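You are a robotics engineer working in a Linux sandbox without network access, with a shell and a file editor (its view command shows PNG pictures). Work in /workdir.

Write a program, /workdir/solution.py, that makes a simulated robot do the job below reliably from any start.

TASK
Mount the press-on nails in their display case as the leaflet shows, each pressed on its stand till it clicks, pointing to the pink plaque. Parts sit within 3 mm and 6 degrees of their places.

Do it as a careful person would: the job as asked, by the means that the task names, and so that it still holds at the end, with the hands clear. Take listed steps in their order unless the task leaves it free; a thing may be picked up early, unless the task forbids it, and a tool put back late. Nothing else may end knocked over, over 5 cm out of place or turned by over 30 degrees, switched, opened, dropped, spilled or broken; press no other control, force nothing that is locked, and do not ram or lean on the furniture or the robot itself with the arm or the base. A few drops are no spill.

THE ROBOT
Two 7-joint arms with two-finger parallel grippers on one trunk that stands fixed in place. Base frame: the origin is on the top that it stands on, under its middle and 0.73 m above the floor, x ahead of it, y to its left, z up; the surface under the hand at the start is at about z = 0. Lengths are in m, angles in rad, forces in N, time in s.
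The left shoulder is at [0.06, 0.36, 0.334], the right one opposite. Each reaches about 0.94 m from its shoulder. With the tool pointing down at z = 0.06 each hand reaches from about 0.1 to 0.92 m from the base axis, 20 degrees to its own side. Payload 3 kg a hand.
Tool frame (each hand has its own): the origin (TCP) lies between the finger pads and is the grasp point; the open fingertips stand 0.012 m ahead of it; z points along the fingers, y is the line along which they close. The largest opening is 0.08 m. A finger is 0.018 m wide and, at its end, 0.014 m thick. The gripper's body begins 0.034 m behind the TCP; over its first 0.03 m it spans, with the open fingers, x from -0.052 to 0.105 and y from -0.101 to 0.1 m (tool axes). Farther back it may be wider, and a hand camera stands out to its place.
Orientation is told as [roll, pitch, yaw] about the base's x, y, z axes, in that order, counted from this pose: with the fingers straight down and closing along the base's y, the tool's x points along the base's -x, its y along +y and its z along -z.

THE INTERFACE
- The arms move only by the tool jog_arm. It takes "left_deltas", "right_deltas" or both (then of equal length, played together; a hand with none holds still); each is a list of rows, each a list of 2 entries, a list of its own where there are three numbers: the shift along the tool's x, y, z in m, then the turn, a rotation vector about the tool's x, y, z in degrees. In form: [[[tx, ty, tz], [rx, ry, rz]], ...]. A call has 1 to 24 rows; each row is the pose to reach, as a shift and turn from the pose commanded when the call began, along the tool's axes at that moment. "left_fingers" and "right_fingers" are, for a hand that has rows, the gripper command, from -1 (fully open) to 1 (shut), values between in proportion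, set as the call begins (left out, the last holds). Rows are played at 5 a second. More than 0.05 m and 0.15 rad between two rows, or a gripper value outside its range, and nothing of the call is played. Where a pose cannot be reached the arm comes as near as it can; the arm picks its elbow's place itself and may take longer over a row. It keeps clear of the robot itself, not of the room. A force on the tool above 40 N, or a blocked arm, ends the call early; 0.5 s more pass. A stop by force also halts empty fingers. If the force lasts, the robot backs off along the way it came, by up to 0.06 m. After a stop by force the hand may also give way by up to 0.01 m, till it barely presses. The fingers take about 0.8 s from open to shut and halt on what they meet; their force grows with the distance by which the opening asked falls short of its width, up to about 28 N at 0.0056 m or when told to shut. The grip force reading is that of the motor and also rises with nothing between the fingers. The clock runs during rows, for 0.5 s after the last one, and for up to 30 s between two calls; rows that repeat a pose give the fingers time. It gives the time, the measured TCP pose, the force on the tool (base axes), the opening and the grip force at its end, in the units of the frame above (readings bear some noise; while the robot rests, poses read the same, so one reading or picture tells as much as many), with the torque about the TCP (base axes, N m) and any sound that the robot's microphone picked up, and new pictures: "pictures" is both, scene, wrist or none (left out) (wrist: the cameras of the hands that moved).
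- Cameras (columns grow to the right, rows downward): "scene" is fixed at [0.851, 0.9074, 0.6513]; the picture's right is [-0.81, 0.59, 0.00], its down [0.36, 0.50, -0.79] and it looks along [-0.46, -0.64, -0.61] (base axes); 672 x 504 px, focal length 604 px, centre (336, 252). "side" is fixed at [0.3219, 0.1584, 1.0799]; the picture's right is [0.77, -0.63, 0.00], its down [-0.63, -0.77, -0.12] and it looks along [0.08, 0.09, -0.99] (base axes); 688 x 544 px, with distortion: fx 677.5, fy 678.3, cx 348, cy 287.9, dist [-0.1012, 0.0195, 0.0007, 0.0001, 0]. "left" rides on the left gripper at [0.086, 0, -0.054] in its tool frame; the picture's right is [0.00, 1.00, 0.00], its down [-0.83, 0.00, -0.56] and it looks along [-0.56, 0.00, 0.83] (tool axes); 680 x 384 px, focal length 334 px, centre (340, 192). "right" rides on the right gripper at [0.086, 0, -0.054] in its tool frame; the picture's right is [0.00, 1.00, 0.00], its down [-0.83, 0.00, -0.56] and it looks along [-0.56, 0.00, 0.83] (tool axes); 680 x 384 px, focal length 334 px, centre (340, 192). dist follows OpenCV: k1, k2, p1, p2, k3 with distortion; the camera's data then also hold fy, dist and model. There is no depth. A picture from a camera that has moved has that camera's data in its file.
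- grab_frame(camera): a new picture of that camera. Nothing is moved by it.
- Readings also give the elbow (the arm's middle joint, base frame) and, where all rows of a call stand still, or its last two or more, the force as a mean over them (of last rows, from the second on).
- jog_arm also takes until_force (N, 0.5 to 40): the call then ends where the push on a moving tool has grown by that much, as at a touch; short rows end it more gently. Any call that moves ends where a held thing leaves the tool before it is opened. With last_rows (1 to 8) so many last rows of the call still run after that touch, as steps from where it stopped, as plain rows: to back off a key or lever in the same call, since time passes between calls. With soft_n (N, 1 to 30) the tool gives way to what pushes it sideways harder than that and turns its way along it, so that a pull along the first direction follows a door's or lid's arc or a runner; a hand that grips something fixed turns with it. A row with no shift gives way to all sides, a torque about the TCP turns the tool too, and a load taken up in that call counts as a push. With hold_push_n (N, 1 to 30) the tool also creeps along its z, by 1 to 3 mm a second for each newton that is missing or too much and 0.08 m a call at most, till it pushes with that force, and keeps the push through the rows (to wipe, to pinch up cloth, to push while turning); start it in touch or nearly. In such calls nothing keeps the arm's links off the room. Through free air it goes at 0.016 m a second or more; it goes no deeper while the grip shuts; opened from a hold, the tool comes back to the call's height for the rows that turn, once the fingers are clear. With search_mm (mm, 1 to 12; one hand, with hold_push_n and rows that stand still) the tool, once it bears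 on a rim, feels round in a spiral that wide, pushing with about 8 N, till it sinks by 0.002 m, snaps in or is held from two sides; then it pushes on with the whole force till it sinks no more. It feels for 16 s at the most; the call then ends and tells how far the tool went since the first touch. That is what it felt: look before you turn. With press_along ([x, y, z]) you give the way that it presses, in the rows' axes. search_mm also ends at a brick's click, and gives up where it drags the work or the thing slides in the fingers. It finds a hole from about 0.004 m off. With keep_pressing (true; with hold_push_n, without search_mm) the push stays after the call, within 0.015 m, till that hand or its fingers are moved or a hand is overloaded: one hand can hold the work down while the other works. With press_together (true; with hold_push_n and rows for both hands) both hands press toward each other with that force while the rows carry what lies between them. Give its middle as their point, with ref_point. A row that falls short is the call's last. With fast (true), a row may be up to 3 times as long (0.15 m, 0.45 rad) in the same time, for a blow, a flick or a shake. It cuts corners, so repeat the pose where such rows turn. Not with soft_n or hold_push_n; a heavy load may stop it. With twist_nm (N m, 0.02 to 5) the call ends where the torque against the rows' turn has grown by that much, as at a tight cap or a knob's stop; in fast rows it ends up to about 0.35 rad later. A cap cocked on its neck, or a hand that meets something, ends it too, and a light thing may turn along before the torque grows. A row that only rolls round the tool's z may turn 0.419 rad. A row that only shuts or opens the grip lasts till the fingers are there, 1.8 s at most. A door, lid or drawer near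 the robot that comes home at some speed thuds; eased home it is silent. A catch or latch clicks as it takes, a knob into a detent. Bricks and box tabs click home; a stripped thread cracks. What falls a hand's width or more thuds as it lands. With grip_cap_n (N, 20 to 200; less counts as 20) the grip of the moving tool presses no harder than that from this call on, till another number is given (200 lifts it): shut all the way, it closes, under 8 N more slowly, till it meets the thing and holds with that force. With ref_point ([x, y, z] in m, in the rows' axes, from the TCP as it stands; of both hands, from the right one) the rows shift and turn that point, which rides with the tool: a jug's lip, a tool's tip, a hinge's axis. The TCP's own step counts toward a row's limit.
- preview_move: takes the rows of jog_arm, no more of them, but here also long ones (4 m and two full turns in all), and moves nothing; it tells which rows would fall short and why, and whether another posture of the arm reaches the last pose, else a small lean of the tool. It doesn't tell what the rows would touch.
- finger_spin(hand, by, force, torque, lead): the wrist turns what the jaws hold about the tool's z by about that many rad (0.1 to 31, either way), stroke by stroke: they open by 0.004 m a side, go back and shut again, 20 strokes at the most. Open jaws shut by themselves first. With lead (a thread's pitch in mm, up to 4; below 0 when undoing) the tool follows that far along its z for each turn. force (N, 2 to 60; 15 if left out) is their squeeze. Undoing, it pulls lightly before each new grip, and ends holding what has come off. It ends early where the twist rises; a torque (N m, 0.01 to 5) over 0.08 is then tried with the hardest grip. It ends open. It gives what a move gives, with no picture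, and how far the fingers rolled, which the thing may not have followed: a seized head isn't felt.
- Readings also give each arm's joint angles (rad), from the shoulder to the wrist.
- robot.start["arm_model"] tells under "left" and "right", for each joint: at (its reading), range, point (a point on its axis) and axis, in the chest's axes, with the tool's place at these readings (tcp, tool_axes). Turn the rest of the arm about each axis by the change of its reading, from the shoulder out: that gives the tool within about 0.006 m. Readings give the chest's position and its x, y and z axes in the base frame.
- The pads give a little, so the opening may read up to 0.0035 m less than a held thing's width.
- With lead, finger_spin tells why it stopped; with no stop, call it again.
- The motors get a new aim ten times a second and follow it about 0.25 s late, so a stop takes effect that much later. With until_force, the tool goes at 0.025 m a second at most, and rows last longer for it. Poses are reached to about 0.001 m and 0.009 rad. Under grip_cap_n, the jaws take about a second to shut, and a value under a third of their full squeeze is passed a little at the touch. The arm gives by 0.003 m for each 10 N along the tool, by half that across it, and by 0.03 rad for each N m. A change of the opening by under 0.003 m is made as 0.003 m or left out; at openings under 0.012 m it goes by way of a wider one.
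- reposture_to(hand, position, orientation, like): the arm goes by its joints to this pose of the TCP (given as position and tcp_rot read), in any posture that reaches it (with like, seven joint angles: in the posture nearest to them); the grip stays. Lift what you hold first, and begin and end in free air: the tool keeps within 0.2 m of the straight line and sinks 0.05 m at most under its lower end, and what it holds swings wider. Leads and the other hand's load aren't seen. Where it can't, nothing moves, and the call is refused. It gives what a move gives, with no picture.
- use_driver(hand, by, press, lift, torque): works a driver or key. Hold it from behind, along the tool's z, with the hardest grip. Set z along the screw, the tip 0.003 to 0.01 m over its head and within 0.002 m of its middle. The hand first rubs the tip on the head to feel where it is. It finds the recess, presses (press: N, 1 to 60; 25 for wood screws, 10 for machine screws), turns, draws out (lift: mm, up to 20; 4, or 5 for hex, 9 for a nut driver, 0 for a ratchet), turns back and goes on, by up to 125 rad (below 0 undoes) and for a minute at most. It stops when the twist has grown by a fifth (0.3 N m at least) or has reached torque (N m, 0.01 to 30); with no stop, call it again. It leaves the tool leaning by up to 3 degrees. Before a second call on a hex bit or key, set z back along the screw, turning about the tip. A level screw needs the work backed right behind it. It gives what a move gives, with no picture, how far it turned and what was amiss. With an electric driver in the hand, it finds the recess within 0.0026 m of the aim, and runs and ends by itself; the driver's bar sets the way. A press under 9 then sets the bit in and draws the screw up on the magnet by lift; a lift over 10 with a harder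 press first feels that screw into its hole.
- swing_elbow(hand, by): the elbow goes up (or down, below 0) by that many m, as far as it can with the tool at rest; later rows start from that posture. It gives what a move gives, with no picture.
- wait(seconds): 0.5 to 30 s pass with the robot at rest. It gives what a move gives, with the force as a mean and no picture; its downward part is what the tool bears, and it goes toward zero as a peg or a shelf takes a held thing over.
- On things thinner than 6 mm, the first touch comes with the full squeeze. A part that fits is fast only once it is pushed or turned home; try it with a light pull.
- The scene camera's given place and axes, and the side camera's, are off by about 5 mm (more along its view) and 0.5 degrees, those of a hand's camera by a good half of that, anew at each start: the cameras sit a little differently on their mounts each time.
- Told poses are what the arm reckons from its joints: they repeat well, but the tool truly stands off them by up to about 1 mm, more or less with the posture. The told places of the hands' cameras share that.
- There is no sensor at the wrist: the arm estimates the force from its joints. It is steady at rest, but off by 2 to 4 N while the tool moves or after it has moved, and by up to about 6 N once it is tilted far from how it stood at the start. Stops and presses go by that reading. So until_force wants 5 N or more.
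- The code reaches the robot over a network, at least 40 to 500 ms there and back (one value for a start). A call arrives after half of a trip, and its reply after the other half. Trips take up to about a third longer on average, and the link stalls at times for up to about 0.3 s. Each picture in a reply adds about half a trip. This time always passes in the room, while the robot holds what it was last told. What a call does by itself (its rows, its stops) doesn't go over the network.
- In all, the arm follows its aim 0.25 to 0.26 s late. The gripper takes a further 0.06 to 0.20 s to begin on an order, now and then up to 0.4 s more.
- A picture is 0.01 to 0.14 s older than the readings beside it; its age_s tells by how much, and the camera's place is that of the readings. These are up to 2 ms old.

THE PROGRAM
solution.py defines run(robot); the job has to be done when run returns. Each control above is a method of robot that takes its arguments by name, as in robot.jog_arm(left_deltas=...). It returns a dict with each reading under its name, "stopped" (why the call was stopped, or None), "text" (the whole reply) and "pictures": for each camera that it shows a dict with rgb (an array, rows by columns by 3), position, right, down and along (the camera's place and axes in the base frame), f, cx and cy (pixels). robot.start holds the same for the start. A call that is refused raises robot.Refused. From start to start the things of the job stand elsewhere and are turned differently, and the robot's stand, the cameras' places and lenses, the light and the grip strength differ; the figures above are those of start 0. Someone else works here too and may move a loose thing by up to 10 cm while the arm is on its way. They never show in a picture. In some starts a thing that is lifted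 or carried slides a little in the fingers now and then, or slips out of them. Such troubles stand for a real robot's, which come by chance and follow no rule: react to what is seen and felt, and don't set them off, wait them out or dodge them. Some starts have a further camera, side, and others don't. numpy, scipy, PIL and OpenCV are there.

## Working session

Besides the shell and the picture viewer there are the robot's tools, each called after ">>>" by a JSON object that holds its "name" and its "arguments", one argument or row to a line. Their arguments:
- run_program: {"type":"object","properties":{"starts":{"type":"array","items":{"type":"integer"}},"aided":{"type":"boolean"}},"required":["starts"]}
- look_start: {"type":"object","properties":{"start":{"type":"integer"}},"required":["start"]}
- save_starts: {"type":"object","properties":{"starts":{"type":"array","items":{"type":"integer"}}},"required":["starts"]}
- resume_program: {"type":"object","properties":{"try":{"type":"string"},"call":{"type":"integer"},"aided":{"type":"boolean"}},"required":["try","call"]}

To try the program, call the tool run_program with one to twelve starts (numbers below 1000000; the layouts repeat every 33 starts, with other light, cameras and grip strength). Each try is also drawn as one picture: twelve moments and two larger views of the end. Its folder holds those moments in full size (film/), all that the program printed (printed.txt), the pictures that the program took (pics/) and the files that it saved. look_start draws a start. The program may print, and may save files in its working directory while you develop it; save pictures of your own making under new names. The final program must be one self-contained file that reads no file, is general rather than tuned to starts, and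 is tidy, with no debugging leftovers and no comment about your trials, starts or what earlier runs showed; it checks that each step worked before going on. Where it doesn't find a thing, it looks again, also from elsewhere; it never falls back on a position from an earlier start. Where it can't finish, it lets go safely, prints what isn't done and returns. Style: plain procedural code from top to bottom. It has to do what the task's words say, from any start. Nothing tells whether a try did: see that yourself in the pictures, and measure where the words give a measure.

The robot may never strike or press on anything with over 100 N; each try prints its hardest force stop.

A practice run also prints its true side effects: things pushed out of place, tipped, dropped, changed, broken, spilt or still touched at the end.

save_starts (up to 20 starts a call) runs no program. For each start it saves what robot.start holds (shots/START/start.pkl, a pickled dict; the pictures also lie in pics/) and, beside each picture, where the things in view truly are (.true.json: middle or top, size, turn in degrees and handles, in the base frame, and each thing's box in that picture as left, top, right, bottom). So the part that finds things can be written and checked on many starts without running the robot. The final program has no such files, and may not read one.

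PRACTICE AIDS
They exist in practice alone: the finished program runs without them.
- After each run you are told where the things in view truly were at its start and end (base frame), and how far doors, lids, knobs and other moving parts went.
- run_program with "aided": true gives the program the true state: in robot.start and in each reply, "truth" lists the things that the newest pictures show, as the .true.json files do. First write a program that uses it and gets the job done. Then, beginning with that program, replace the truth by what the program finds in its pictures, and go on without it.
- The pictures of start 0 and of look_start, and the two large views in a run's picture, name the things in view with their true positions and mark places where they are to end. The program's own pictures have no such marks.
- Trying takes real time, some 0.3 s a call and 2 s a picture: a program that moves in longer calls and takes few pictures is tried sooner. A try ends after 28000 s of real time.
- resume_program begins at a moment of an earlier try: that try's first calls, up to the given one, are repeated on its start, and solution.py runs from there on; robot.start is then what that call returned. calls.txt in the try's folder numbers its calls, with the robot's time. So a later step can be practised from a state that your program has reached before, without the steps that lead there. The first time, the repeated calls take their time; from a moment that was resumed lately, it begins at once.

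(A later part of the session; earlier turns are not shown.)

```bash
cd /workdir && tail -12 src/g_job.py && cat src/b_things.py src/c_plan.py
```

```text
            else:
                work_on(names, place)
        except (Trouble, robot.Refused) as trouble:
            print(f"{step}: {trouble}")
            log("TROUBLE", step, trouble)
            state["setbacks"] += 1
            if state["held"]:
                state["held"]["tries"] -= 1
            effort[step] += 9 if str(trouble).startswith("can't find") else 1
    finish()
    if steps_left():
        print("Not done: " + ", ".join(step for step, _, _ in steps_left()))


# ---------------------------------------------------------------- the things

NAILS = ("red", "blue", "white", "purple", "green")  # as in the leaflet, from the left behind the plaque
STANDS = tuple(f"stand {number}" for number in range(5))
TABLE_EDGE, WALL = -0.29, 0.56
PITCH = 0.038
PLINTH = 0.014
ON_RIB = 0.0302
ON_STAND = 0.058
END_OPENING, END_GRIP = 0.042, 0.0256  # the openings to ask before and for a grip on a nail's ends
LYING = at(z=0.0107, pitch=1.8)


def box(length, width, bottom, top, y=0.0):
    """Points along the long edges of a box."""
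    return np.array([[x, y + side * width / 2, z] for x in np.linspace(-length / 2, length / 2, 9)
                     for side in (-1, 1) for z in (bottom, top)])


def rings(*profile, x=0.0):
    """Points on circles round an upright axis, each given by radius and height."""
    return np.array([[x + radius * math.cos(angle), radius * math.sin(angle), z] for radius, z in profile
                     for angle in np.arange(0, 2 * math.pi, math.pi / 12)])


def part(tint, points, wall=0.0):
    """A convex piece of a shape. A flat one tops a wall this high, or is the mouth of a hole if below 0."""
    return tint, points, wall


def shell(tint, width, stations=slice(None)):
    """The two halves of a nail, which arches over its x and points along its -y."""
    outline = ((0.0148, 0.42), (0.0125, 0.75), (0.009, 0.95), (0.003, 1), (-0.003, 0.94), (-0.0075, 0.77),
               (-0.011, 0.56), (-0.015, 0.17))
    half = np.array([[out * width / 2, y, top - 0.0064 * out ** 1.6 - 4.8 * y ** 2]
                     for y, share in outline[stations] for out in np.linspace(0, share, 4) for top in (0.003, 0.0039)])
    return [part(tint, half), part(tint, half * (-1, 1, 1))]


def finger_pads(width):
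    corners = ((0.0091, -0.0054), (0.0089, 0.0092), (0.0057, 0.012))
    pad = np.array([[way * x, width / 2 + y, z] for x, z in corners
                    for way, back in ((1, 0.0093), (-1, 0.0081)) for y in (0.0002, back)])
    return [part("dark", pad), part("dark", pad * (1, -1, 1))]


# Each shape lists its parts from the bottom up.
SHAPES = {
    "leaflet": [part("pale", box(0.42, 0.193, 0, 0)),
                part("pale", np.vstack([box(0.42, 0.193, 0, 0), box(0.42, 0.04, 0.265, 0.265, 0.0765)]))],
    "base": [part("dark", box(0.2255, 0.0695, PLINTH, PLINTH), PLINTH),
             part("plaque", box(0.101, 0.007, PLINTH, PLINTH, -0.0307), PLINTH),
             part("white", box(0.2032, 0.0472, 0.021, 0.021), 0.007)]
    + [part("dark", rings((0.0112, 0.021), x=index * PITCH), -0.007) for index in range(-2, 3)],
    "rack": [part("wood", box(0.124, 0.16, 0.01, 0.01), 0.003)],
    "cover": [part("cover", box(0.21, 0.054, 0, 0.068))],
    "stand": [part("gold", rings((0.011, 0.0011), (0.011, 0.0075))),
              part("gold", rings((0.006, 0.0075), (0.006, 0.0295), (0.0025, 0.033))),
              part("gold", rings((0.0024, 0.033), (0.0024, 0.043))),
              part("white", rings((0.0026, 0.043), (0.0026, 0.0444), (0.0012, 0.047)))],
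    "red": shell("red", 0.0177),
    "blue": shell("blue", 0.0149),
    "white": shell("pale", 0.0161),
    "purple": shell("purple", 0.0149, slice(6)) + shell("pale", 0.0149, slice(5, None)),
    "green": shell("green", 0.0137)}
RIB = box(0.004, 0.03, -0.02, 0)
COVER_RIM = ([part("rim", box(0.2102, 0.003, 0, 0.0027, side * 0.0257)) for side in (1, -1)]
             + [part("rim", box(0.003, 0.0544, 0, 0.0027) + (side * 0.1036, 0, 0)) for side in (1, -1)])


def shape_of(name):
    return SHAPES[name.split()[0]]


def points_of(name):
    return np.vstack([points for _, points, _ in shape_of(name)])


def is_upright(pose):
    return pose[2, 2] > 0.9


def grounded(name, pose):
    """A thing in the posture that it has in this pose, at the origin and touching the table."""
    return pose_from((0, 0, -(points_of(name) @ pose[2, :3]).min()), pose[:3, :3])


def seat(index):
    """Where a stand belongs, in the base's axes."""
    return at((index - 2) * PITCH, 0, PLINTH)


MAST_FOOT = rings((0.042, 0), (0.042, 0.09))
MAST_PLATE = box(0.184, 0.052, 0.09, 0.104) - (0.018, 0, 0)


def room_point(along, inward, height=0.0):
    """A point given along the wall and toward it."""
    return along * state["along"] + inward * state["inward"] + (0, 0, height)


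def bounds(points, yaw=0.0, lean=0.0):
    """Six planes that bound some points and all below them; the one in front may lean back."""
    normals = np.array([[1, 0, 0], [-1, 0, 0], [0, 1, 0], [0, -1, 0], [0, 0, 1], [0, -math.cos(lean), math.sin(lean)]])
    normals = normals @ turn(2, yaw).T
    return np.c_[normals, (points @ normals.T).max(0)]


def free_ribs(things):
    """The rack's ribs from which the nails have been taken."""
    return [things["rack"] @ rib for rib in state["free ribs"] if "rack" in things]


def solids(things):
    """Everything that an arm has to keep clear of."""
    wall = pose_from(room_point(0.3, WALL), np.c_[state["along"], state["inward"], (0, 0, 1)])
    blocks = [box(3, 1, 0, 2, 0.5), box(3, 0.22, 0, 0.13)]
    if "leaflet" not in things:
        blocks += [box(0.8, 0.55, 0, 0.27) + (0.15, 0, 0), box(3, 3, 0, 0.085)]
    shelf = np.array([[*-state["inward"], 0.13 - WALL]] * 3 + [[0, 0, -1, -0.71]] * 3)
    found = [shelf, bounds(MAST_FOOT), bounds(MAST_PLATE)] + [bounds(placed(wall, block), yaw_of(wall)) for block in blocks]
    for name, pose in things.items():
        points, yaw = points_of(name), yaw_of(pose)
        if name in STANDS and is_upright(pose):
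            points, yaw = points[np.linalg.norm(points[:, :2], axis=1) < 0.007], yaw_of(things.get("base", pose))
        found.append(bounds(placed(pose, points), yaw, 0.52 if name == "leaflet" else 0.0))
    found += [bounds(placed(rib, RIB), yaw_of(rib)) for rib in free_ribs(things)]
    return np.array(found)


def without(things, *names):
    return {name: pose for name, pose in things.items() if name not in names}


def distance_to(planes, points):
    """How far each point is from the nearest of these solids."""
    sides = planes.swapaxes(0, 1)
    over = sides[..., :3] @ points.reshape(-1, 3).T - sides[..., 3:]
    return over.max(0).min(0).reshape(points.shape[:-1])


def floor_under(point, planes):
    """The height of what lies below a point."""
    heights = np.arange(0, point[2], 0.0005)
    return heights[distance_to(planes, np.outer(heights, (0, 0, 1)) + point * (1, 1, 0)) <= 0].max(initial=0)


def place_of(name):
    """Where a nail or the cover belongs, in the base's axes."""
    return at(z=PLINTH) if name == "cover" else seat(NAILS.index(name)) @ at(0, -0.0018, ON_STAND - PLINTH)


# ---------------------------------------------------------------- choosing postures

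HOVER = at(z=0.09)
HAND_BALLS = ARM_BALLS[ARM_BALLS[:, 0] == 6, 1:]


def finger_balls(opening):
    return np.array([[0, side * (opening / 2 + out), z, radius] for side in (1, -1)
                     for out, z, radius in ((0.007, 0.004, 0.008), (0.013, -0.018, 0.012))])


def ball_gap(tools, balls, planes):
    """How far some balls that ride with the tool stay from these solids, over all the poses."""
    return min((distance_to(planes, placed(tool, balls[:, :3])) - balls[:, 3]).min() for tool in tools)


def room_gap(hand, joints, planes):
    """For each posture, how far the arm stays from the room."""
    centres = arm_balls(hand, joints)[:, 3:]
    return (np.minimum(distance_to(planes, centres), centres[..., 2]) - ARM_BALLS[3:, 4]).min(1)


def rest_posture(hand):
    """Folded out of the other arm's way."""
    if hand == state["near"]:
        return np.array([-1.3, -0.1, 0, 2.3, 0, 0.95, -0.8])
    return np.array([0.15, -0.95, 0, 2.85, 0, 1.25, -0.6])


def awkwardness(hand, joints, planes, least_slack):
    """For each posture, how awkward it is; endless if it can't be used."""
    slack = np.minimum(joints - LOW, HIGH - joints).min(1)
    own, room = own_gap(hand, joints, rest_posture(OTHER[hand])), room_gap(hand, joints, planes)
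    cost = (4 * np.maximum(0.25 - slack, 0) + 40 * np.maximum(0.035 - own, 0) + 600 * np.maximum(0.01 - own, 0)
            + 60 * np.maximum(0.015 - room, 0) + 0.5 * np.maximum(np.abs(joints[:, 4]) - 0.8, 0)
            + 0.3 * np.abs(joints[:, 2]) + 3 * np.maximum(0.8 - joints[:, 3], 0)
            + 4 * (np.abs(joints[:, 4]) > 2) * (joints[:, 3] > 2.75))
    return np.where((slack > least_slack) & (own > -0.004) & (room > 0.003) & (joints[:, 3] > 0.62), cost, np.inf)


def usable_postures(hand, tool, planes):
    """The postures in which the arm can be sent to a tool pose, and what each costs."""
    joints = postures(hand, tool)
    joints = joints[(np.abs(joints[:, 2]) < 1.5) & (np.minimum(joints - LOW, HIGH - joints).min(1) > 0.14)]
    cost = awkwardness(hand, joints, planes, 0.14) if len(joints) else np.zeros(0)
    cost += 12 * sum(other == hand and apart(pose, tool) < 0.02 and np.trace(pose[:3, :3].T @ tool[:3, :3]) > 2.985
                     for other, pose in state["failed"])
    return joints[cost < np.inf], cost[cost < np.inf]


def reach(hand, tool, planes, opening):
    """The cost of working at a pose, and the posture from which to go down to it."""
    way = [at(z=rise) @ tool for rise in (0, 0.03, 0.06)]
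    fingers = ball_gap(way, finger_balls(opening), planes)
    if fingers < 0.0005 or ball_gap(way, HAND_BALLS, planes) < 0.003:
        return np.inf, None
    high, high_cost = usable_postures(hand, HOVER @ tool, planes)
    if not len(high):
        return np.inf, None
    low = lowered(hand, high, HOVER[2, 3])
    cost = awkwardness(hand, low, planes, 0.05) + 0.5 * high_cost + 4 * np.maximum(np.abs(low - high).max(1) - 0.3, 0)
    return cost.min() + 60 * max(0.008 - fingers, 0), high[cost.argmin()] if cost.min() < np.inf else None


def finger_drop(tool):
    """How far the fingertips reach below the tool's origin."""
    return -(box(0.017, 0, 0, 0.0123) @ tool[2, :3]).min()


def tips_at(point, yaw, lean, gap=0.0007):
    """The tool's pose with the fingertips down to a point; if it leans, their ends pass it by this gap."""
    tool = at(*point, yaw, lean) @ DOWNWARD @ at(lean and math.copysign(0.0085, lean) - gap / lean, 0, -0.0123)
    tool[2, 3] = point[2] + finger_drop(tool)
    return tool


def width_across(name):
    """The width of a thing where it is gripped."""
    return 2 * points_of(name)[:, 0].max() if name in NAILS else {"cover": 0.054, "base": 0.0695, "rack": 0.004}.get(name, 0.012)


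def by_ends(name, hold):
    """Whether a hold has a nail's two ends between the fingers."""
    return name in NAILS and abs(hold[1, 1]) > 0.95


def holds(name, pose, planes):
    """The ways to hold a thing as it rests: what each costs, the tool's pose in the thing's axes, the opening before."""
    if name in NAILS and not is_perched(pose):
        return lying_nail_holds(name, pose, planes)
    lengthwise, spare, leans = pose[:3, 0], 0.022, (0, 0.25, -0.2)
    if name in NAILS:
        grips, lengthwise, spare = [(0, at(0, 0.002, -0.003))], pose[:3, 1], 0.008
        leans = (0, 0.15, -0.15, 0.3, -0.3, 0.45, -0.42, 0.6)
    elif name in STANDS and is_upright(pose):
        grips = [(0, at(z=0.021)), (2, at(z=0.027)), (4, at(z=0.031))]
        leans = (0, 0.25, -0.25, 0.5, -0.45, 0.75, -0.7, 0.9, 1, 1.1)
    elif name in STANDS:
        grips, lengthwise, spare = [(0, at(z=0.0225))], pose[:3, 2], 0.012
        leans = (-0.42, -0.3, -0.15, 0, 0.3, 0.6)
    elif name == "cover":
        grips = [(30 * abs(x), at(x, 0, 0.052)) for x in (0, -0.03, 0.03, -0.06, 0.06, -0.09, 0.09)]
        leans += (0.5, -0.45, 0.75, 1)
    elif name == "base":
        grips = [(10 * abs(x), at(x, 0, 0.009)) for x in (0, -0.05, 0.05, -0.09, 0.09)]
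        leans += (0.5, -0.45)
    else:
        grips, spare = [(0, rib @ at(z=-0.007)) for rib in state["free ribs"]], 0.011
        lengthwise = pose[:3, :3] @ state["rib way"]
    found, opening = [], min(width_across(name) + spare, 0.08)
    itself = bounds(placed(pose, points_of(name)), yaw_of(pose))[None]
    for extra, grip in grips:
        point = (pose @ grip)[:3, 3]
        for yaw in math.atan2(lengthwise[1], lengthwise[0]) + np.array([0, math.pi]):
            floor = max(floor_under(placed(at(*point, yaw), (0, side * opening / 2, 0)), planes) for side in (1, -1))
            for lean in leans if floor < point[2] + 0.002 else ():
                tool = at(*point, yaw, lean) @ DOWNWARD @ at(z=-0.004)
                tool[2, 3] = max(tool[2, 3], floor + finger_drop(tool) + 0.001)
                if name != "cover" or ball_gap([tool], HAND_BALLS, itself) > 0.003:
                    found.append((extra + 3 * abs(lean), inverse(pose) @ tool, opening))
    return found


def lying_nail_holds(name, pose, planes):
    """A nail on its back is taken by its sides; face up, these lie on the ground, so its ends are better."""
    tips = floor_under(pose[:3, 3], planes) + 0.0013
    sides, ends = (*placed(pose, (0, 0.002, 0))[:2], tips), (*pose[:2, 3], tips)
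    ways = [(4 * is_upright(pose), sides, yaw, width_across(name) + 0.008) for yaw in (math.pi / 2, -math.pi / 2)]
    ways += [(0, ends, yaw, END_OPENING) for yaw in (0, math.pi) if is_upright(pose)]
    return [(extra + 6 * abs(lean), inverse(pose) @ tips_at(point, yaw_of(pose) + yaw, lean), opening)
            for extra, point, yaw, opening in ways for lean in (0, 0.15, -0.15, 0.3, -0.3, 0.45)[:6 if is_upright(pose) else 3]]


def rough_holds(name, pose, planes):
    """The ways to get a small thing out of a tight spot, gripped from any side."""
    points, found = placed(pose, points_of(name)), []
    best_yaw = math.pi / 2 * (name in NAILS and not is_upright(pose))
    for yaw, shift, lean in itertools.product(np.arange(0, 6.2, math.pi / 6), (0, 0.005, -0.005), (0, 0.3, -0.3, 0.6)):
        axes = turn(2, yaw_of(pose) + yaw)
        low, middle, high = np.linspace((points @ axes).min(0), (points @ axes).max(0), 3)
        tool = tips_at(axes @ (middle[0] + shift, middle[1], low[2] + 0.0017), yaw_of(pose) + yaw, lean)
        if not (lean and shift):
            found.append((3 * abs(lean) + 200 * abs(shift) + 2 * abs(math.sin(2 * yaw)) + 4 * abs(math.sin(yaw - best_yaw)),
                          inverse(pose) @ tool, high[1] - low[1] + 0.007))
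    return found


def touches(name, pose, planes):
    """The ways to set the shut fingertips, or one of the open ones, on a nail's crest, right over its stand."""
    return [(50 * abs(lean) + abs(math.cos(yaw)) + 30 * abs(aside), tips_at((0, 0.0018, 0.0039), yaw, lean, 0.0002) @ at(y=aside),
             max(2 * abs(aside) - 0.011, 0))
            for yaw in np.arange(0, 6.2, math.pi / 6) for lean in (0, 0.1, -0.1, 0.25, -0.25, 0.45)
            for aside in (0, 0.025, -0.025, 0.045, -0.045)]


def alike(name, pose):
    """The poses in which a thing is just as it is in this one."""
    return turned(pose, 24 if name in STANDS and is_upright(pose) else 2 if name == "cover" else 1)


def cheapest(hand, poses, hold, planes, opening):
    """Of some poses of a held thing, the handiest: its cost, the posture above it and the pose."""
    return min(((*reach(hand, pose @ hold, planes, opening), pose) for pose in poses), key=lambda option: option[0])


def obstacles(name, goal, things):
    """The solids for a hand that takes a thing to a goal: neither the thing nor the stand that it goes on."""
    return solids({other: pose for other, pose in things.items()
                   if other != name and (other not in STANDS or name not in NAILS or apart(pose, goal) > 0.005)})


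def plan_transfer(name, goals, things, limit=np.inf, manner=holds):
    """The handiest way to take a thing to one of some goals, if there is one that costs less than the limit."""
    planes = obstacles(name, goals[0], things)
    later = obstacles(name, goals[0], without(things, *riders(name)))
    ways = manner(name, things[name], planes)
    if len(alike(name, things[name])) > 1:
        ways = [way for way in ways if way[1][0, 0] < 0]
    options = [(extra + 0.6 * (hand != state["near"]), hand, hold, opening) for hand in SIDE for extra, hold, opening in ways]
    best = {"cost": np.inf, "name": name}
    for extra, hand, hold, opening in sorted(options, key=lambda option: option[0]):
        if extra + 0.3 > min(best["cost"], limit):
            break
        pick, joints, pose = cheapest(hand, alike(name, things[name]), hold, planes, opening)
        if extra + pick < min(best["cost"], limit):
            put, _, goal = cheapest(hand, goals, hold, later, opening - 0.002)
            if extra + pick + put < min(best["cost"], limit):
                best = {"cost": extra + pick + put, "name": name, "hand": hand, "hold": hold, "opening": opening,
                        "joints": joints, "pose": pose, "goal": goal, "rough": manner is rough_holds}
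    return best


def plan_meeting(hand, name, hold):
    """Where the two hands can face each other, with a nail's hollow side toward the hand that holds it.

    Gives that hand's posture, the other's posture a little way off, and the other's hold on the nail's ends."""
    planes, other, options = solids(without(state["things"], name)), OTHER[hand], []
    for along, height, slant in itertools.product((0.36, 0.48), (0.17, 0.28), (0, 0.4, 0.8)):
        for spin in np.arange(0.2, 6.2, math.pi / 4):
            nail = (at(*room_point(along, 0.08, height), -SIDE[state["near"]] * slant, roll=SIDE[hand] * math.pi / 2)
                    @ at(yaw=spin))
            giving, giving_cost = usable_postures(hand, nail @ hold, planes)
            for ends in turned(at(z=0.007) @ DOWNWARD, 2) if len(giving) else ():
                waiting, waiting_cost = usable_postures(other, nail @ ends @ at(z=-0.09), planes)
                taking_cost = usable_postures(other, nail @ ends, planes)[1]
                if len(waiting) and len(taking_cost):
                    options.append((giving_cost.min() + waiting_cost.min() + taking_cost.min() + 5 * height,
                                    giving[giving_cost.argmin()], waiting[waiting_cost.argmin()], ends))
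    if not options:
        raise Trouble("the hands can't meet")
    log("meeting cost %.1f" % min(option[0] for option in options))
    return min(options, key=lambda option: option[0])[1:]


def free_spots(name, room):
    """Places on the table this far from everything else: near the thing, near the base and between the arms."""
    things, found = state["things"], []
    spots = np.array([room_point(along, inward, 0.005) for along in np.arange(0.05, 0.85, 0.04)
                      for inward in np.arange(TABLE_EDGE + 0.14, 0.32, 0.04)])
    feet = np.linalg.norm(spots[:, None, :2] - TRUNK_BALLS[[0, 5, 10], :2], axis=-1).min(1)
    lack = np.maximum(room - distance_to(solids(without(things, name)), spots), 0) + np.maximum(0.3 - feet, 0) / 2
    for middle in (things[name][:3, 3], things["base"][:3, 3], (0.4, 0, 0), (0.4, 0, 0)):
        spot = spots[(10 * lack + np.linalg.norm(spots - middle, axis=1)).argmin()]
        found.append(at(*spot[:2]))
        lack[np.linalg.norm(spots - spot, axis=1) < 0.09] = np.inf
    return found


def riders(name):
    """The nails that go with a thing when it is slid."""
    things = state["things"]
    return [nail for nail in NAILS if name == "rack" and nail in things and is_on_rib(things[nail])]


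def moved_to(name, pose):
    """The things as they would be with one of them elsewhere."""
    things = state["things"]
    return {**things, **{other: pose @ inverse(things[name]) @ things[other] for other in [name] + riders(name)}}


def is_on_rib(pose):
    return abs(pose[2, 3] - ON_RIB) < 0.004


def is_perched(pose):
    """Whether a nail rests on a rib or on a stand."""
    return is_on_rib(pose) or abs(pose[2, 3] - ON_STAND) < 0.005


def has_fallen(name):
    """Whether a stand or a nail has left its first place and lies about."""
    return name in NAILS + STANDS and name in state["last seen"] and not is_perched(state["things"][name])


def small_shifts(name):
    """Poses to which the base or the rack can be slid while staying close to where it was found."""
    home, things = state["home"][name], state["things"]
    others = solids(without(things, name, *riders("rack")))
    rim = points_of(name) * (1, 1, 0) + (0, 0, 0.005)
    poses = [at(0.04 * math.cos(way), 0.04 * math.sin(way)) @ home @ at(yaw=yaw)
             for yaw in (0, 0.22, -0.22, 0.42, -0.42) for way in np.arange(0, 6.2, math.pi / 4)]
    poses += [home @ at(yaw=yaw) for yaw in (0.42, -0.42)]

    def gap(pose):
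        points = placed(pose, rim)
        feet = np.linalg.norm(points[:, None, :2] - TRUNK_BALLS[:10, :2], axis=-1) - TRUNK_BALLS[:10, 3]
        return min(distance_to(others, points).min(), feet.min())

    needed = min(0.008, gap(things[name]) - 0.001)
    return [pose for pose in poses
            if all(gap(things[name] @ nudge(share * between(things[name], pose))) > needed for share in (0.35, 0.7, 1))]
```

```bash
cd /workdir && cat src/d_move.py src/f_find.py
```

```text
# ---------------------------------------------------------------- moving

def act(control, **arguments):
    """Call a control and keep track of the readings and of what is in the hand."""
    reply = getattr(state["robot"], control)(**arguments)
    state["reading"].update(reply)
    if "snap" in str(reply.get("heard")):
        state["clicked"].update(name for name in NAILS if name in state["placed"] or is_held(name))
    held = state["held"]
    if held:
        state["things"][held["name"]] = tool_of(held["hand"]) @ inverse(held["hold"])
        width = width_of(held["hand"])
        if width < held["asked"] + 0.0005 or "left the tool" in (reply.get("stopped") or ""):
            state["held"] = None
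            state["aim"][held["hand"]] = tool_of(held["hand"])
            forget(held["name"])
            raise Trouble(f"the {held['name']} slipped out of the fingers")
        if abs(width - held["width"]) > 0.0015:
            held["tries"] = 0
    return reply


def is_held(name):
    return bool(state["held"]) and state["held"]["name"] == name


def forget(name):
    """A thing is no longer where it was."""
    if name in state["things"]:
        state["last seen"][name] = state["things"].pop(name)
    state["placed"].pop(name, None)
    state["inspected"] = False


def bumped():
    """Something was in the way, so the cover, the one tall thing that is loose, may have been moved."""
    if not is_held("cover") and "cover" not in state["placed"]:
        forget("cover")


def carried_balls(hand):
    """Balls that fill the fingers and what they hold, in the tool's axes."""
    balls, held = finger_balls(width_of(hand)), state["held"]
    if not held or held["hand"] != hand:
        return balls
    low, high = points_of(held["name"]).min(0), points_of(held["name"]).max(0)
    middles = (low + high) / 2 + np.outer(np.linspace(-0.4, 0.4, 5), (high[0] - low[0], 0, 0))
    return np.vstack([balls, np.insert(placed(inverse(held["hold"]), middles), 3, math.hypot(*(high - low)[1:]) / 2, 1)])


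def route(hand, goal):
    """Postures that lead to the goal clear of everything, by straight joint moves."""
    start, rng, held = joints_of(hand), state["rng"], state["held"]
    planes, carried = solids(without(state["things"], held and held["name"])), carried_balls(hand)

    def spare(joints):
        tips, axes = link_frames(hand, joints)[6]
        load = distance_to(planes, tips[:, None] + carried[:, :3] @ axes.swapaxes(1, 2)) - carried[:, 3]
        room = np.minimum(room_gap(hand, joints, planes), load.min(1))
        return np.minimum(own_gap(hand, joints, joints_of(OTHER[hand])) - 0.02, room - 0.025)

    ends = np.array([start, goal])
    tight = np.minimum(spare(ends), 0) - 0.002
    edge = min(TABLE_EDGE + 0.08, *link_frames(hand, ends)[6][0] @ state["inward"]) - 0.01 if held else -9

    def is_clear(a, b):
        joints = np.linspace(a, b, int(np.abs(b - a).max() / 0.04) + 2)
        needed = np.minimum((tight + 0.04 * np.abs(joints[:, None] - ends).max(-1)).min(1), 0)
        tips = link_frames(hand, joints)[6][0]
        astray = np.linalg.norm(tips - np.linspace(tips[0], tips[-1], len(tips)), axis=1).max()
        return (astray < 0.17 and tips[:, 2].min() > tips[[0, -1], 2].min() - 0.035
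                and (tips @ state["inward"]).min() > edge and (spare(joints) >= needed).all())

    if is_clear(start, goal):
        return [goal]
    for spread in (0.15, 0.3, 0.6, 1.0):
        via = start + rng.uniform(-0.2, 1.2, (1500, 1)).clip(0, 1) * (goal - start) + rng.normal(0, spread, (1500, 7))
        via[::2, [2, 4]] *= 0.3
        via[::2, 5] = math.pi - via[::2, 1] - via[::2, 3]
        via = via[((via > LOW + 0.05) & (via < HIGH - 0.05)).all(1)]
        nodes = np.vstack([ends, via[(spare(via) > 0.005) & (link_frames(hand, via)[6][0][:, 2] > 0.11)][:90]])
        tips, axes = link_frames(hand, nodes)[6]
        cost = np.linalg.norm(nodes[:, None] - nodes, axis=-1) + 2 + axes[:, 2, 2] + 3 * tips[:, 2]
        checked = set()
        for _ in range(400):
            before = dijkstra(cost, indices=0, return_predecessors=True)[1]
            if before[1] < 0:
                break
            chain = [1]
            while chain[0]:
                chain.insert(0, before[chain[0]])
            for a, b in zip(chain, chain[1:]):
                if (a, b) not in checked and not is_clear(nodes[a], nodes[b]):
                    cost[a, b] = cost[b, a] = 0
                    break
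                checked.add((a, b))
            else:
                return list(nodes[chain[1:]])
    state["failed"].append((hand, pose_from(*link_frames(hand, goal)[6])))
    raise Trouble(f"there is no clear way for the {hand} arm")


def travel(hand, goal):
    """Take the arm through free air into a posture, once the other arm is folded away."""
    other = OTHER[hand]
    if np.abs(joints_of(other) - rest_posture(other)).max() > 0.3:
        follow_route(other, rest_posture(other))
    follow_route(hand, goal)


def follow_route(hand, goal):
    """A leg that the robot refuses is gone in halves."""
    legs = route(hand, goal)
    while legs:
        tool = pose_from(*link_frames(hand, legs[0])[6])
        try:
            reply = act("reposture_to", hand=hand, position=tool[:3, 3].tolist(), like=legs[0].tolist(),
                        orientation=Rotation.from_matrix((tool @ DOWNWARD)[:3, :3]).as_euler("xyz").tolist())
        except state["robot"].Refused:
            if np.abs(legs[0] - joints_of(hand)).max() > 0.4 and len(legs) < 12:
                legs.insert(0, (legs[0] + joints_of(hand)) / 2)
            else:
                move(hand, tool)
                legs.pop(0)
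            continue
        state["aim"][hand] = tool_of(hand) if reply["stopped"] else tool
        if reply["stopped"]:
            bumped()
            raise Trouble(f"the {hand} arm was stopped on its way: {reply['stopped']}")
        legs.pop(0)


def jog(hand, *poses, step=0.02, opening=None, **options):
    """Lead the tool straight through some poses and let it come to rest, or stop where the options say."""
    aim = state["aim"][hand]
    rows = []
    for start, end in zip((aim,) + poses, poses):
        change = between(start, end)
        count = int(max(np.linalg.norm(change[:3]) / step, np.linalg.norm(change[3:]) / 0.1)) + 1
        rows += [between(aim, start @ nudge(change * (row + 1) / count)) for row in range(count)]
    rows = [[row[:3].tolist(), np.degrees(row[3:]).tolist()] for row in rows + rows[-1:]]
    if opening is not None:
        options[hand + "_fingers"] = float(np.clip(1 - opening / 0.04, -1, 1))
    reply = act("jog_arm", **{hand + "_deltas": rows}, **options)
    state["aim"][hand] = tool_of(hand) if reply["stopped"] or "out of reach" in reply["text"] else poses[-1]
    return reply


def move(hand, *poses, **options):
    """Jog through free air, and make sure of getting there."""
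    reply = jog(hand, *poses, **options)
    if difference(tool_of(hand), poses[-1]) > 0.004:
        state["failed"].append((hand, poses[-1]))
        if reply["stopped"]:
            bumped()
        raise Trouble(f"the {hand} hand fell short: {reply['stopped'] or 'out of reach'}")


def touch_down(hand, depth, force=6):
    """Sink slowly till the tool meets something, by this depth at most; tells whether it did."""
    goal = at(z=-depth) @ state["aim"][hand]
    reply = jog(hand, goal, step=max(0.0015, depth / 22), until_force=force)
    if "out of reach" in reply["text"] and not reply["stopped"] and difference(tool_of(hand), goal) > 0.007:
        state["failed"].append((hand, goal))
        raise Trouble(f"the {hand} hand can't get low enough")
    return bool(reply["stopped"])


def set_fingers(hand, opening):
    jog(hand, state["aim"][hand], opening=opening)


def rise(hand, height):
    """Go straight up till the tool is at least this high."""
    if tool_of(hand)[2, 3] < height - 0.005:
        jog(hand, at(z=height - state["aim"][hand][2, 3]) @ state["aim"][hand])


def home_in(hand, pose, along, across):
    """The joints stick, so go up and come down again till the tool is this close to a pose, along the fingers and across."""
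    for _ in range(6):
        off = between(tool_of(hand), pose)
        if abs(off[1]) < across and math.hypot(off[0], off[2] / 2) < along:
            return
        aim = state["aim"][hand] @ nudge(0.8 * off)
        move(hand, at(z=0.006) @ aim, aim, step=0.003)


# ---------------------------------------------------------------- finding things

CLOSE_FIT = (10, 6, 4, 3, 2, 2, 2)


def look(hand):
    return make_view(act("grab_frame", camera=hand)["pictures"][hand], hand)


def view_from(hand, target, distance, leans=(0.59, 0.4, 0.2), yaws=np.arange(0, 6.2, math.pi / 6)):
    """Look at a point from the handiest posture; gives a list with that view, or an empty one."""
    held = state["held"]
    planes, options = solids(without(state["things"], held and held["name"])), []
    for yaw in yaws:
        for rank, lean in enumerate(leans):
            tool = at(*target, yaw, lean) @ DOWNWARD @ at(*-placed(CAMERA, (0, 0, distance)))
            if ball_gap([tool], carried_balls(hand), planes) > 0.02:
                options += [(cost + 0.4 * rank + 0.15 * np.linalg.norm(joints - joints_of(hand)), joints)
                            for joints, cost in zip(*usable_postures(hand, tool, planes))]
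    if not options:
        return []
    travel(hand, min(options, key=lambda option: option[0])[1])
    return [look(hand)]


def learn_camera(hand):
    """Look at the fingers at several openings, over the table."""
    for along in (0.65, 0.4, 0.15):
        if hand in state["calibrated"] or state["held"]:
            return
        views = view_from(hand, room_point(along * (1 if hand == state["near"] else 0.6), 0.05), 0.44)
        for opening in (0.012, 0.03):
            set_fingers(hand, opening)
            views.append(look(hand))
        state["mount"][hand] = CAMERA
        if calibrate(hand, views) > 0.4:
            state["calibrated"].add(hand)
        set_fingers(hand, 0.08)


def looking_hand():
    """The hand to look with, its camera ready."""
    hand = state["held"]["hand"] if state["held"] else state["near"]
    learn_camera(hand)
    if not state["held"] and width_of(hand) < 0.07:
        set_fingers(hand, 0.08)
    return hand


def looks_of(name):
    """A thing's shape as it shows close up: the cover's rim, a stand down to its hole, the base with what is in it."""
    if name == "cover":
        return COVER_RIM
    if name in STANDS and name in state["placed"]:
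        return [part("gold", rings((0.011, 0.0075)))] + shape_of(name)[1:]
    if name != "base":
        return shape_of(name)
    inside = without(state["placed"], "cover")
    holes = [hole for index, hole in enumerate(shape_of(name)[3:]) if stand_in(index) is None]
    return shape_of(name)[:3] + holes + [part(tint, placed(place, points)) for other, place in inside.items()
                                         for tint, points, _ in looks_of(other)]


def stand_in(index):
    """The stand that is seated in a hole."""
    return next((name for name, place in state["placed"].items() if name in STANDS and apart(place, seat(index)) < 0.01), None)


def note(name, pose):
    """Take down where a thing is; what is set in the base goes with it."""
    state["things"][name] = pose
    if name == "base":
        state["things"].update({other: pose @ place for other, place in state["placed"].items()})


def play_of(name, pose, shift):
    """How far a resting thing may be from where it is thought to be, as shifts and turns in its own axes."""
    if name in STANDS:
        return [shift, shift, 0.0005, 0, 0, 0] if is_upright(pose) else [0.001, shift, shift, 40 * shift, 0.05, 0]
    if name in NAILS:
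        return [shift, shift, 0.0005, 0.003, 0.003, 30 * shift]
    return [shift, shift, 0.0005, 0.002, 0.002, 5 * shift]


def rivals(name, pose):
    """The poses for which this one is easily taken."""
    if name in NAILS and not is_perched(pose):
        return turned(pose, 2) + turned(pose @ at(pitch=math.pi), 2)
    return turned(pose, 2 if name in ("leaflet", *NAILS) else 1)


def guesses(name, views, middle, radius):
    """The likely poses of a thing near a point, in all the ways in which it may rest."""
    things, fell = state["things"], name in state["last seen"]
    shape = shape_of(name) if name == "cover" else looks_of(name)
    rests = [at(z=ON_RIB if name in NAILS else 0)]
    if name in NAILS and fell:
        rests += [at(z=0.003), at(z=0.071)]
    if name in STANDS and fell:
        rests += [LYING, at(z=0.016) @ LYING]
    found = [(score, pose, rest) for rest in rests for pose, score in search(views, shape, rest, middle, radius, 1 + 2 * fell)]
    log("guesses", name, ["%.2f" % entry[0] for entry in found])
    ground = solids({other: things[other] for other in ("leaflet", "base", "rack", "cover") if other in things})
    poses = [things["base"] @ place_of(name)] if name in NAILS and fell and "base" in things else []
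    for score, pose, rest in found:
        if score > max(0.18, 0.7 * max(entry[0] for entry in found)):
            if is_on_rib(pose) and (not fell or "rack" in things and apart(pose, things["rack"]) < 0.085):
                poses.append(pose)
            if fell and name in NAILS + STANDS:
                floor = floor_under(placed(pose, (0, 0, 0.015 * (name in STANDS))) + (0, 0, 0.04), ground)
                poses.append(at(z=floor + (0.003 if name in NAILS else 0 if is_upright(pose) else LYING[2, 3]) - pose[2, 3]) @ pose)
            elif name not in NAILS:
                poses += turned(pose, 2 if name == "base" else 1)
    return poses


def uncluttered(name, views):
    """The views without the things that could be taken for this one or that hide it."""
    others = ["leaflet"] + (["base"] if name == "cover" else [*STANDS] if name in STANDS else [])
    others += [other for other in NAILS + STANDS if is_held(other)]
    views = hiding(views, *(other for other in others if other != name))
    for view, rib in itertools.product(views, free_ribs(state["things"]) if name == "white" else ()):
        blank_out(view, placed(rib, RIB))
    return views


def is_face_up(name, views, pose):
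    """Only a nail's top side has a pattern on it."""
    middle = [[x * width_across(name) * np.interp(y, (-0.012, -0.004), (0.05, 0.25)), y, 0.002]
              for y in np.linspace(-0.012, 0.01, 23) for x in np.linspace(-1, 1, 7)]
    tint = shape_of(name)[0][0]
    return all(np.percentile(sample(view["tints"][tint], project(view, placed(pose, middle))[None]), 8) < 0.25 for view in views)


def mistakes(name, pose):
    """How often a thing was thought to be at this place and wasn't."""
    return min(2, sum(other == name and apart(pose, place) < 0.012 for other, place in state["mistaken"]))


def doubt(name):
    """A thing doesn't seem to be where it was thought to be."""
    if name in NAILS and is_on_rib(state["things"][name]):
        forget("rack")
    elif has_fallen(name):
        state["mistaken"].append((name, state["things"][name]))
    forget(name)


def best_fit(name, views, shape, poses, shift, reaches):
    """Fit a thing from several poses and their rivals; gives the best agreement and its pose."""
    fits = [fit(views, shape, guess, play_of(name, guess, shift), reaches) for pose in poses for guess in rivals(name, pose)]
    log("fits", name, ["%.2f" % agreement(views, shape, pose) for pose in fits])
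    fits = sorted(((agreement(views, shape, pose) - 0.1 * mistakes(name, pose), pose) for pose in fits), key=lambda entry: -entry[0])
    if not fits:
        return 0, None
    share, best = fits[0]
    if name in NAILS and not is_perched(best):
        face_up = is_face_up(name, views, best)
        best = next((pose for _, pose in fits if (pose[2, 2] > 0) == face_up and apart(pose, best) < 0.01), best)
    return share, best


def find(name, views, middle, radius):
    """Look for a thing near a point in views from above."""
    views = uncluttered(name, views)
    if name in STANDS and name not in state["last seen"]:
        views = hiding(views, "rack")
    least = 0.08 if name == "cover" else 0.2
    if name == "white" and name in state["last seen"]:
        views, least = hiding(views, "base"), 0.35
    shift, reaches = (0.03, (60, 40, 40, 25, 25, 12, 8, 5, 3)) if name == "leaflet" else (0.006, (12, 8, 5, 3, 3))
    shape = shape_of(name) if name == "cover" else looks_of(name)
    share, pose = best_fit(name, views, shape, guesses(name, views, middle, radius), shift, reaches)
    if share > least:
        note(name, pose)
        before = state["last seen"].get(name, pose)
        state["home"][name] = pose @ inverse(before) @ state["home"].get(name, before)
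        log("found", name, error=(name, pose))


def missing():
    return [name for name in ("leaflet", "base", "rack", "cover", *STANDS, *NAILS) if name not in state["things"]]


def survey(hand, offset):
    """Look over the whole table for the things whose places aren't known."""
    things, views = state["things"], []
    for along, inward in ((0.68, -0.07), (0.68, 0.18), (0.4, 0.18), (0.12, 0.18), (0.12, -0.07), (0.4, -0.07)):
        views += view_from(hand, room_point(along + offset[0], inward + offset[1]), 0.44)
    if "leaflet" not in things:
        facing = math.atan2(state["inward"][1], state["inward"][0]) + np.array([0, -0.3, 0.3])
        views += view_from(hand, room_point(0.45 + offset[0], 0.42, 0.1), 0.5, (0, -0.2, 0.2), facing)
    for name in missing():
        if name == "leaflet":
            find(name, views, room_point(0.45, 0.45), 0.25)
        elif name not in NAILS or name in state["last seen"]:
            find(name, views, room_point(0.42, 0.08), 0.56)
        elif "rack" in things:
            find(name, views, things["rack"][:3, 3], 0.09)


def find_nearby(name):
    """Look for a thing round the place where it was last seen."""
    middle = state["last seen"][name][:3, 3] * (1, 1, 0)
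    views = views_round(middle, 0.3)
    if views:
        find(name, views, middle, 0.2)


def find_missing():
    """Look for what isn't known, at last everywhere and from other sides; a small thing that has strayed gets a second look."""
    things, lost = state["things"], [name for name in missing() if name in state["last seen"]]
    for name in lost:
        find_nearby(name)
    for offset in ((0, 0), (0.1, -0.07), (-0.1, 0.05)):
        if missing():
            survey(looking_hand(), offset)
    for name in lost:
        if name in things and has_fallen(name) and apart(things[name], state["last seen"][name]) > 0.06:
            forget(name)
            find_nearby(name)
            if name not in things:
                state["mistaken"].append((name, state["last seen"][name]))
    if missing():
        raise Trouble("can't find the " + ", ".join(missing()))


def confirm(name, views):
    """Fit a thing anew to one close view or two; raises Trouble if it isn't there."""
    if not views:
        raise Trouble(f"there is no way to look at the {name}")
    views, guess, shape = uncluttered(name, views), state["things"][name], looks_of(name)
    shift, reaches = 0.004 / len(views), (20, 12, 8, 5, 3, 3, 2, 2, 2)[2 * len(views) - 2:]
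    share, pose = best_fit(name, views, shape, [guess], shift, reaches)
    if name == "base" and len(views) == 1:
        rival_share, rival = best_fit(name, views, shape, [guess @ at(PITCH), guess @ at(-PITCH)], shift, reaches)
        pose = rival if rival_share > share + 0.12 else pose
    share = agreement(views[-1:], shape[2:] if name == "cover" and len(views) > 1 else shape, pose)
    log("confirm", name, "agreement %.2f" % share, "moved", between(guess, pose), error=(name, pose))
    if share < (0.15 if is_held("cover") or "cover" in state["placed"] or name in NAILS + STANDS and name in state["last seen"] else 0.28):
        doubt(name)
        raise Trouble(f"the {name} isn't where it was")
    note(name, pose)
    return pose


def sits_askew(name, view, guess, level_share):
    """Whether the held nail fits the picture better when it is tilted about its edges."""
    edge = at(0, 0.002, -0.003)
    shape = [part(tint, placed(inverse(edge), points)) for tint, points, _ in shape_of(name)]
    fits = [fit([view], shape, guess @ edge @ at(pitch=pitch, roll=roll), [0.0003, 0.001, 0.001, 0.15, 0.15, 0.05], CLOSE_FIT)
            for pitch, roll in ((0, 0), (0.3, 0), (-0.3, 0), (0, 0.3), (0, -0.3))]
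    shares = [agreement([view], shape, pose) for pose in fits]
    tilt = np.linalg.norm(between(guess, fits[np.argmax(shares)])[3:5])
    log("askew?", "%.2f tilt %.2f width change %.2f" % (max(shares), tilt, 1000 * (view["width"] - state["held"]["width"])))
    return max(shares) > max(level_share + 0.04, 0.38) and tilt > 0.2


def check_hold(view, least_share=0.0):
    """See how the held thing sits between the fingers, where it may have slid or swung."""
    held = state["held"]
    name, guess = held["name"], view["tool"] @ inverse(held["as taken"])
    play = ([0.0003, 0.0002, 0.003, 0.005, 0.005, 0] if name in STANDS else
            [0.003, 0.0003, 0.003, 0.002, 0.05, 0.005] if name == "cover" else
            [0.0008, 0.0003, 0.0005, 0.01, 0.02, 0.05] if by_ends(name, held["hold"]) else
            [0.0003, 0.0008, 0.002, 0.02, 0.01, 0.05])
    fits = [fit([view], looks_of(name), at(z=-sunk) @ guess, play, CLOSE_FIT) for sunk in (0, 0.005, 0.01, 0.015)]
    shares = [agreement([view], looks_of(name), pose) for pose in fits]
    pose = fits[np.argmax(shares - 0.03 * np.arange(4))]
    log("in hand", name, "agreement %.2f %.2f" % (shares[0], max(shares[1:])), "moved", between(guess, pose), error=(name, pose))
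    changed = max(shares) < least_share or abs(view["width"] - held["width"]) > 0.00045
    if name in NAILS and state["askew"].count(name) < 2 and (sits_askew(name, view, guess, max(shares)) or changed):
        state["askew"].append(name)
        held["tries"] = 0
        raise Trouble(f"the {name} nail sits askew in the fingers")
    if max(shares) > (0.4 if pose[2, 3] > guess[2, 3] + 0.002 else 0.25):
        held["hold"] = inverse(pose) @ view["tool"]
        state["things"][name] = pose
    elif name == "cover":
        raise Trouble("the cover has shifted in the fingers")


def views_round(point, distance):
    """Two views of a point from above, from different sides."""
    hand = looking_hand()
    return [view for side in (1, -1) for view in view_from(hand, point + side * 0.2 * distance * state["along"], distance)]


def views_across(point, distance):
    """Slanting views of a point over the base from its front and its back, in which the nails stand out against the table."""
    hand, yaw = looking_hand(), yaw_of(state["things"]["base"])
    views = [view for side in (1, -1) for view in
             view_from(hand, point, distance, (-0.2, 0, 0.2), yaw + side * math.pi / 2 + np.array([0, 0.4, -0.4, 0.8, -0.8]))]
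    return views or views_round(point, distance)


def fit_placed(name, views):
    """How clearly the pictures show a part near where it was set, its pose, and whether that is its place."""
    expected, shape = state["things"][name], shape_of(name) if name == "cover" else looks_of(name)
    spin = 0.3 if name in NAILS else 0 if name in STANDS else 0.1
    pose = fit(views, shape, expected, [0.003, 0.003, 0.0003, 0.005, 0.005, spin], CLOSE_FIT)
    share, off = agreement(views, shape, pose), between(expected, pose)
    log("placed", name, "agreement %.2f" % share, off, error=(name, expected))
    return share, pose, share > (0.1 if name == "cover" else 0.22) and np.linalg.norm(off[:2]) < 0.003 and abs(off[5]) < 0.1


def check_placed(name, views):
    """Make sure that a part sits in its place; in case of doubt, look again from close by."""
    first = fit_placed(name, views)
    if first[2]:
        return
    views = (views_across if name in NAILS else views_round)(state["things"][name][:3, 3], 0.2)
    confirm("base", views)
    second = fit_placed(name, views)
    if not second[2]:
        forget(name)
        share, pose, _ = max(first, second, key=lambda found: found[0])
        if share > 0.4:
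            note(name, pose)
        raise Trouble(f"the {name} isn't in its place")


def inspect_base():
    """Make sure that everything that was set in the base is still there."""
    views = views_round(placed(state["things"]["base"], (0, 0, 0.03)), 0.26)
    confirm("base", views)
    for index, nail in enumerate(NAILS):
        if stand_in(index):
            check_placed(nail if nail in state["placed"] else stand_in(index), views)
    state["inspected"] = True
```

```bash
cd /workdir && cat dev/tr.sh dev/ln.sh dev/ev.sh dev/lg.sh; ls; ls runs | tail -15; dev/tr.sh 044 334 350 353 361 338 2>&1 | cut -c1-170 | head -120
```

```text
#!/bin/bash
# tr.sh run start... : troubles, repeated ones folded
r=$1; shift
for s in "$@"; do echo "== $s"; grep -n "TROUBLE" runs/${r}_start$s/log.txt | sed -E 's/# TROUBLE //; s/stopped in row [0-9]+ \((left|right) hand\): the force on the tool/F/; s/stand in hole/hole/' | cut -c1-${W:-80} | awk -F: '{k=$0; sub(/^[0-9]+:/,"",k); if(k==p){n++}else{if(NR>1)printf "%s%s | ",q,(n>1?" x"n:""); q=$0;p=k;n=1}} END{if(NR)print q,(n>1?" x"n:"")}' | cut -c1-${M:-900}; done
#!/bin/bash
# ln.sh run from to : compact log lines
sed -n "$2,$3p" runs/$1/log.txt | grep -v -E "^# (fits|guesses)${V:+|$V}" | sed -E "s/'(left|right)_//g; s/jog_arm/jog/; s/reposture_to/rep/; s/; the commanded pose.*//; s/, /,/g; s/'like': \[[^]]*\]//; s/'position': \[[^]]*\],//; s/ w ([0-9.]+) \[[^]]*\]/ w \1/; s/'?deltas': //; s/,\[[^]]*\]\]\)/)/; s/ -> [0-9.]+//; s/agreement //; s/true tilt/T/; s/ mm / /; s/ deg//; s/stopped in row [0-9]+ \([a-z ]*\): the force on the tool/F/; s/changed by as much as was asked//; s/'until_force'/uf/; s/ \[\]$//" | cut -c1-${W:-150}
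#!/bin/bash
# ev.sh run from to : events between two log lines
grep -n -E "^# (plan|make|found|hand over|meeting|TROUBLE|carry cost inf|after grip${X:+|$X})" runs/$1/log.txt | awk -F: -v a=$2 -v b=$3 '$1>=a && $1<=b' | sed -E 's/:# / /; s/after grip \[[^]]*\]/grip/; s/true tilt/T/; s/agreement //; s/ mm / /; s/ deg//' | cut -c1-${W:-110} | head -${4:-30}
#!/bin/bash
# lg.sh run pattern before after [max] : compact log excerpt
grep -E -B${3:-0} -A${4:-0} -m${5:-99} "$2" runs/$1/log.txt | sed -E "s/'(left|right)_//g; s/jog_arm/jog/; s/reposture_to/rep/; s/; the commanded pose is now the measured one//; s/, /,/g; s/'like': \[[^]]*\]//; s/ w ([0-9.]+) \[[^]]*\]/ w \1/; s/'deltas': //; s/deltas': //" | cut -c1-${W:-260}
dev
old
pics
runs
shots
solution.py
src
start0
042_start30
043_start43
043_start55
044_start330
044_start333
044_start334
044_start338
044_start339
044_start345
044_start346
044_start350
044_start353
044_start356
044_start358
044_start361
== 334
734:white nail the right hand fell short: out of reach x3 | 822:white nail the white nail sits askew in the fingers | 1067:green nail the green nail sits askew in the fin
== 350
205:hole 2 the stand 4 doesn't go in x2 | 526:red nail the red nail didn't click | 688:blue nail the blue nail didn't click x2 | 879:blue nail the blue nail sits askew in
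== 353
414:blue nail the blue nail sits askew in the fingers | 839:cover the cover doesn't go in  x2
== 361
688:green nail the green nail didn't click | 734:green nail the green nail sits askew in the fingers | 850:green nail the green nail didn't click | 902:green nail the fin
== 338
774:cover the cover isn't where it was 
```

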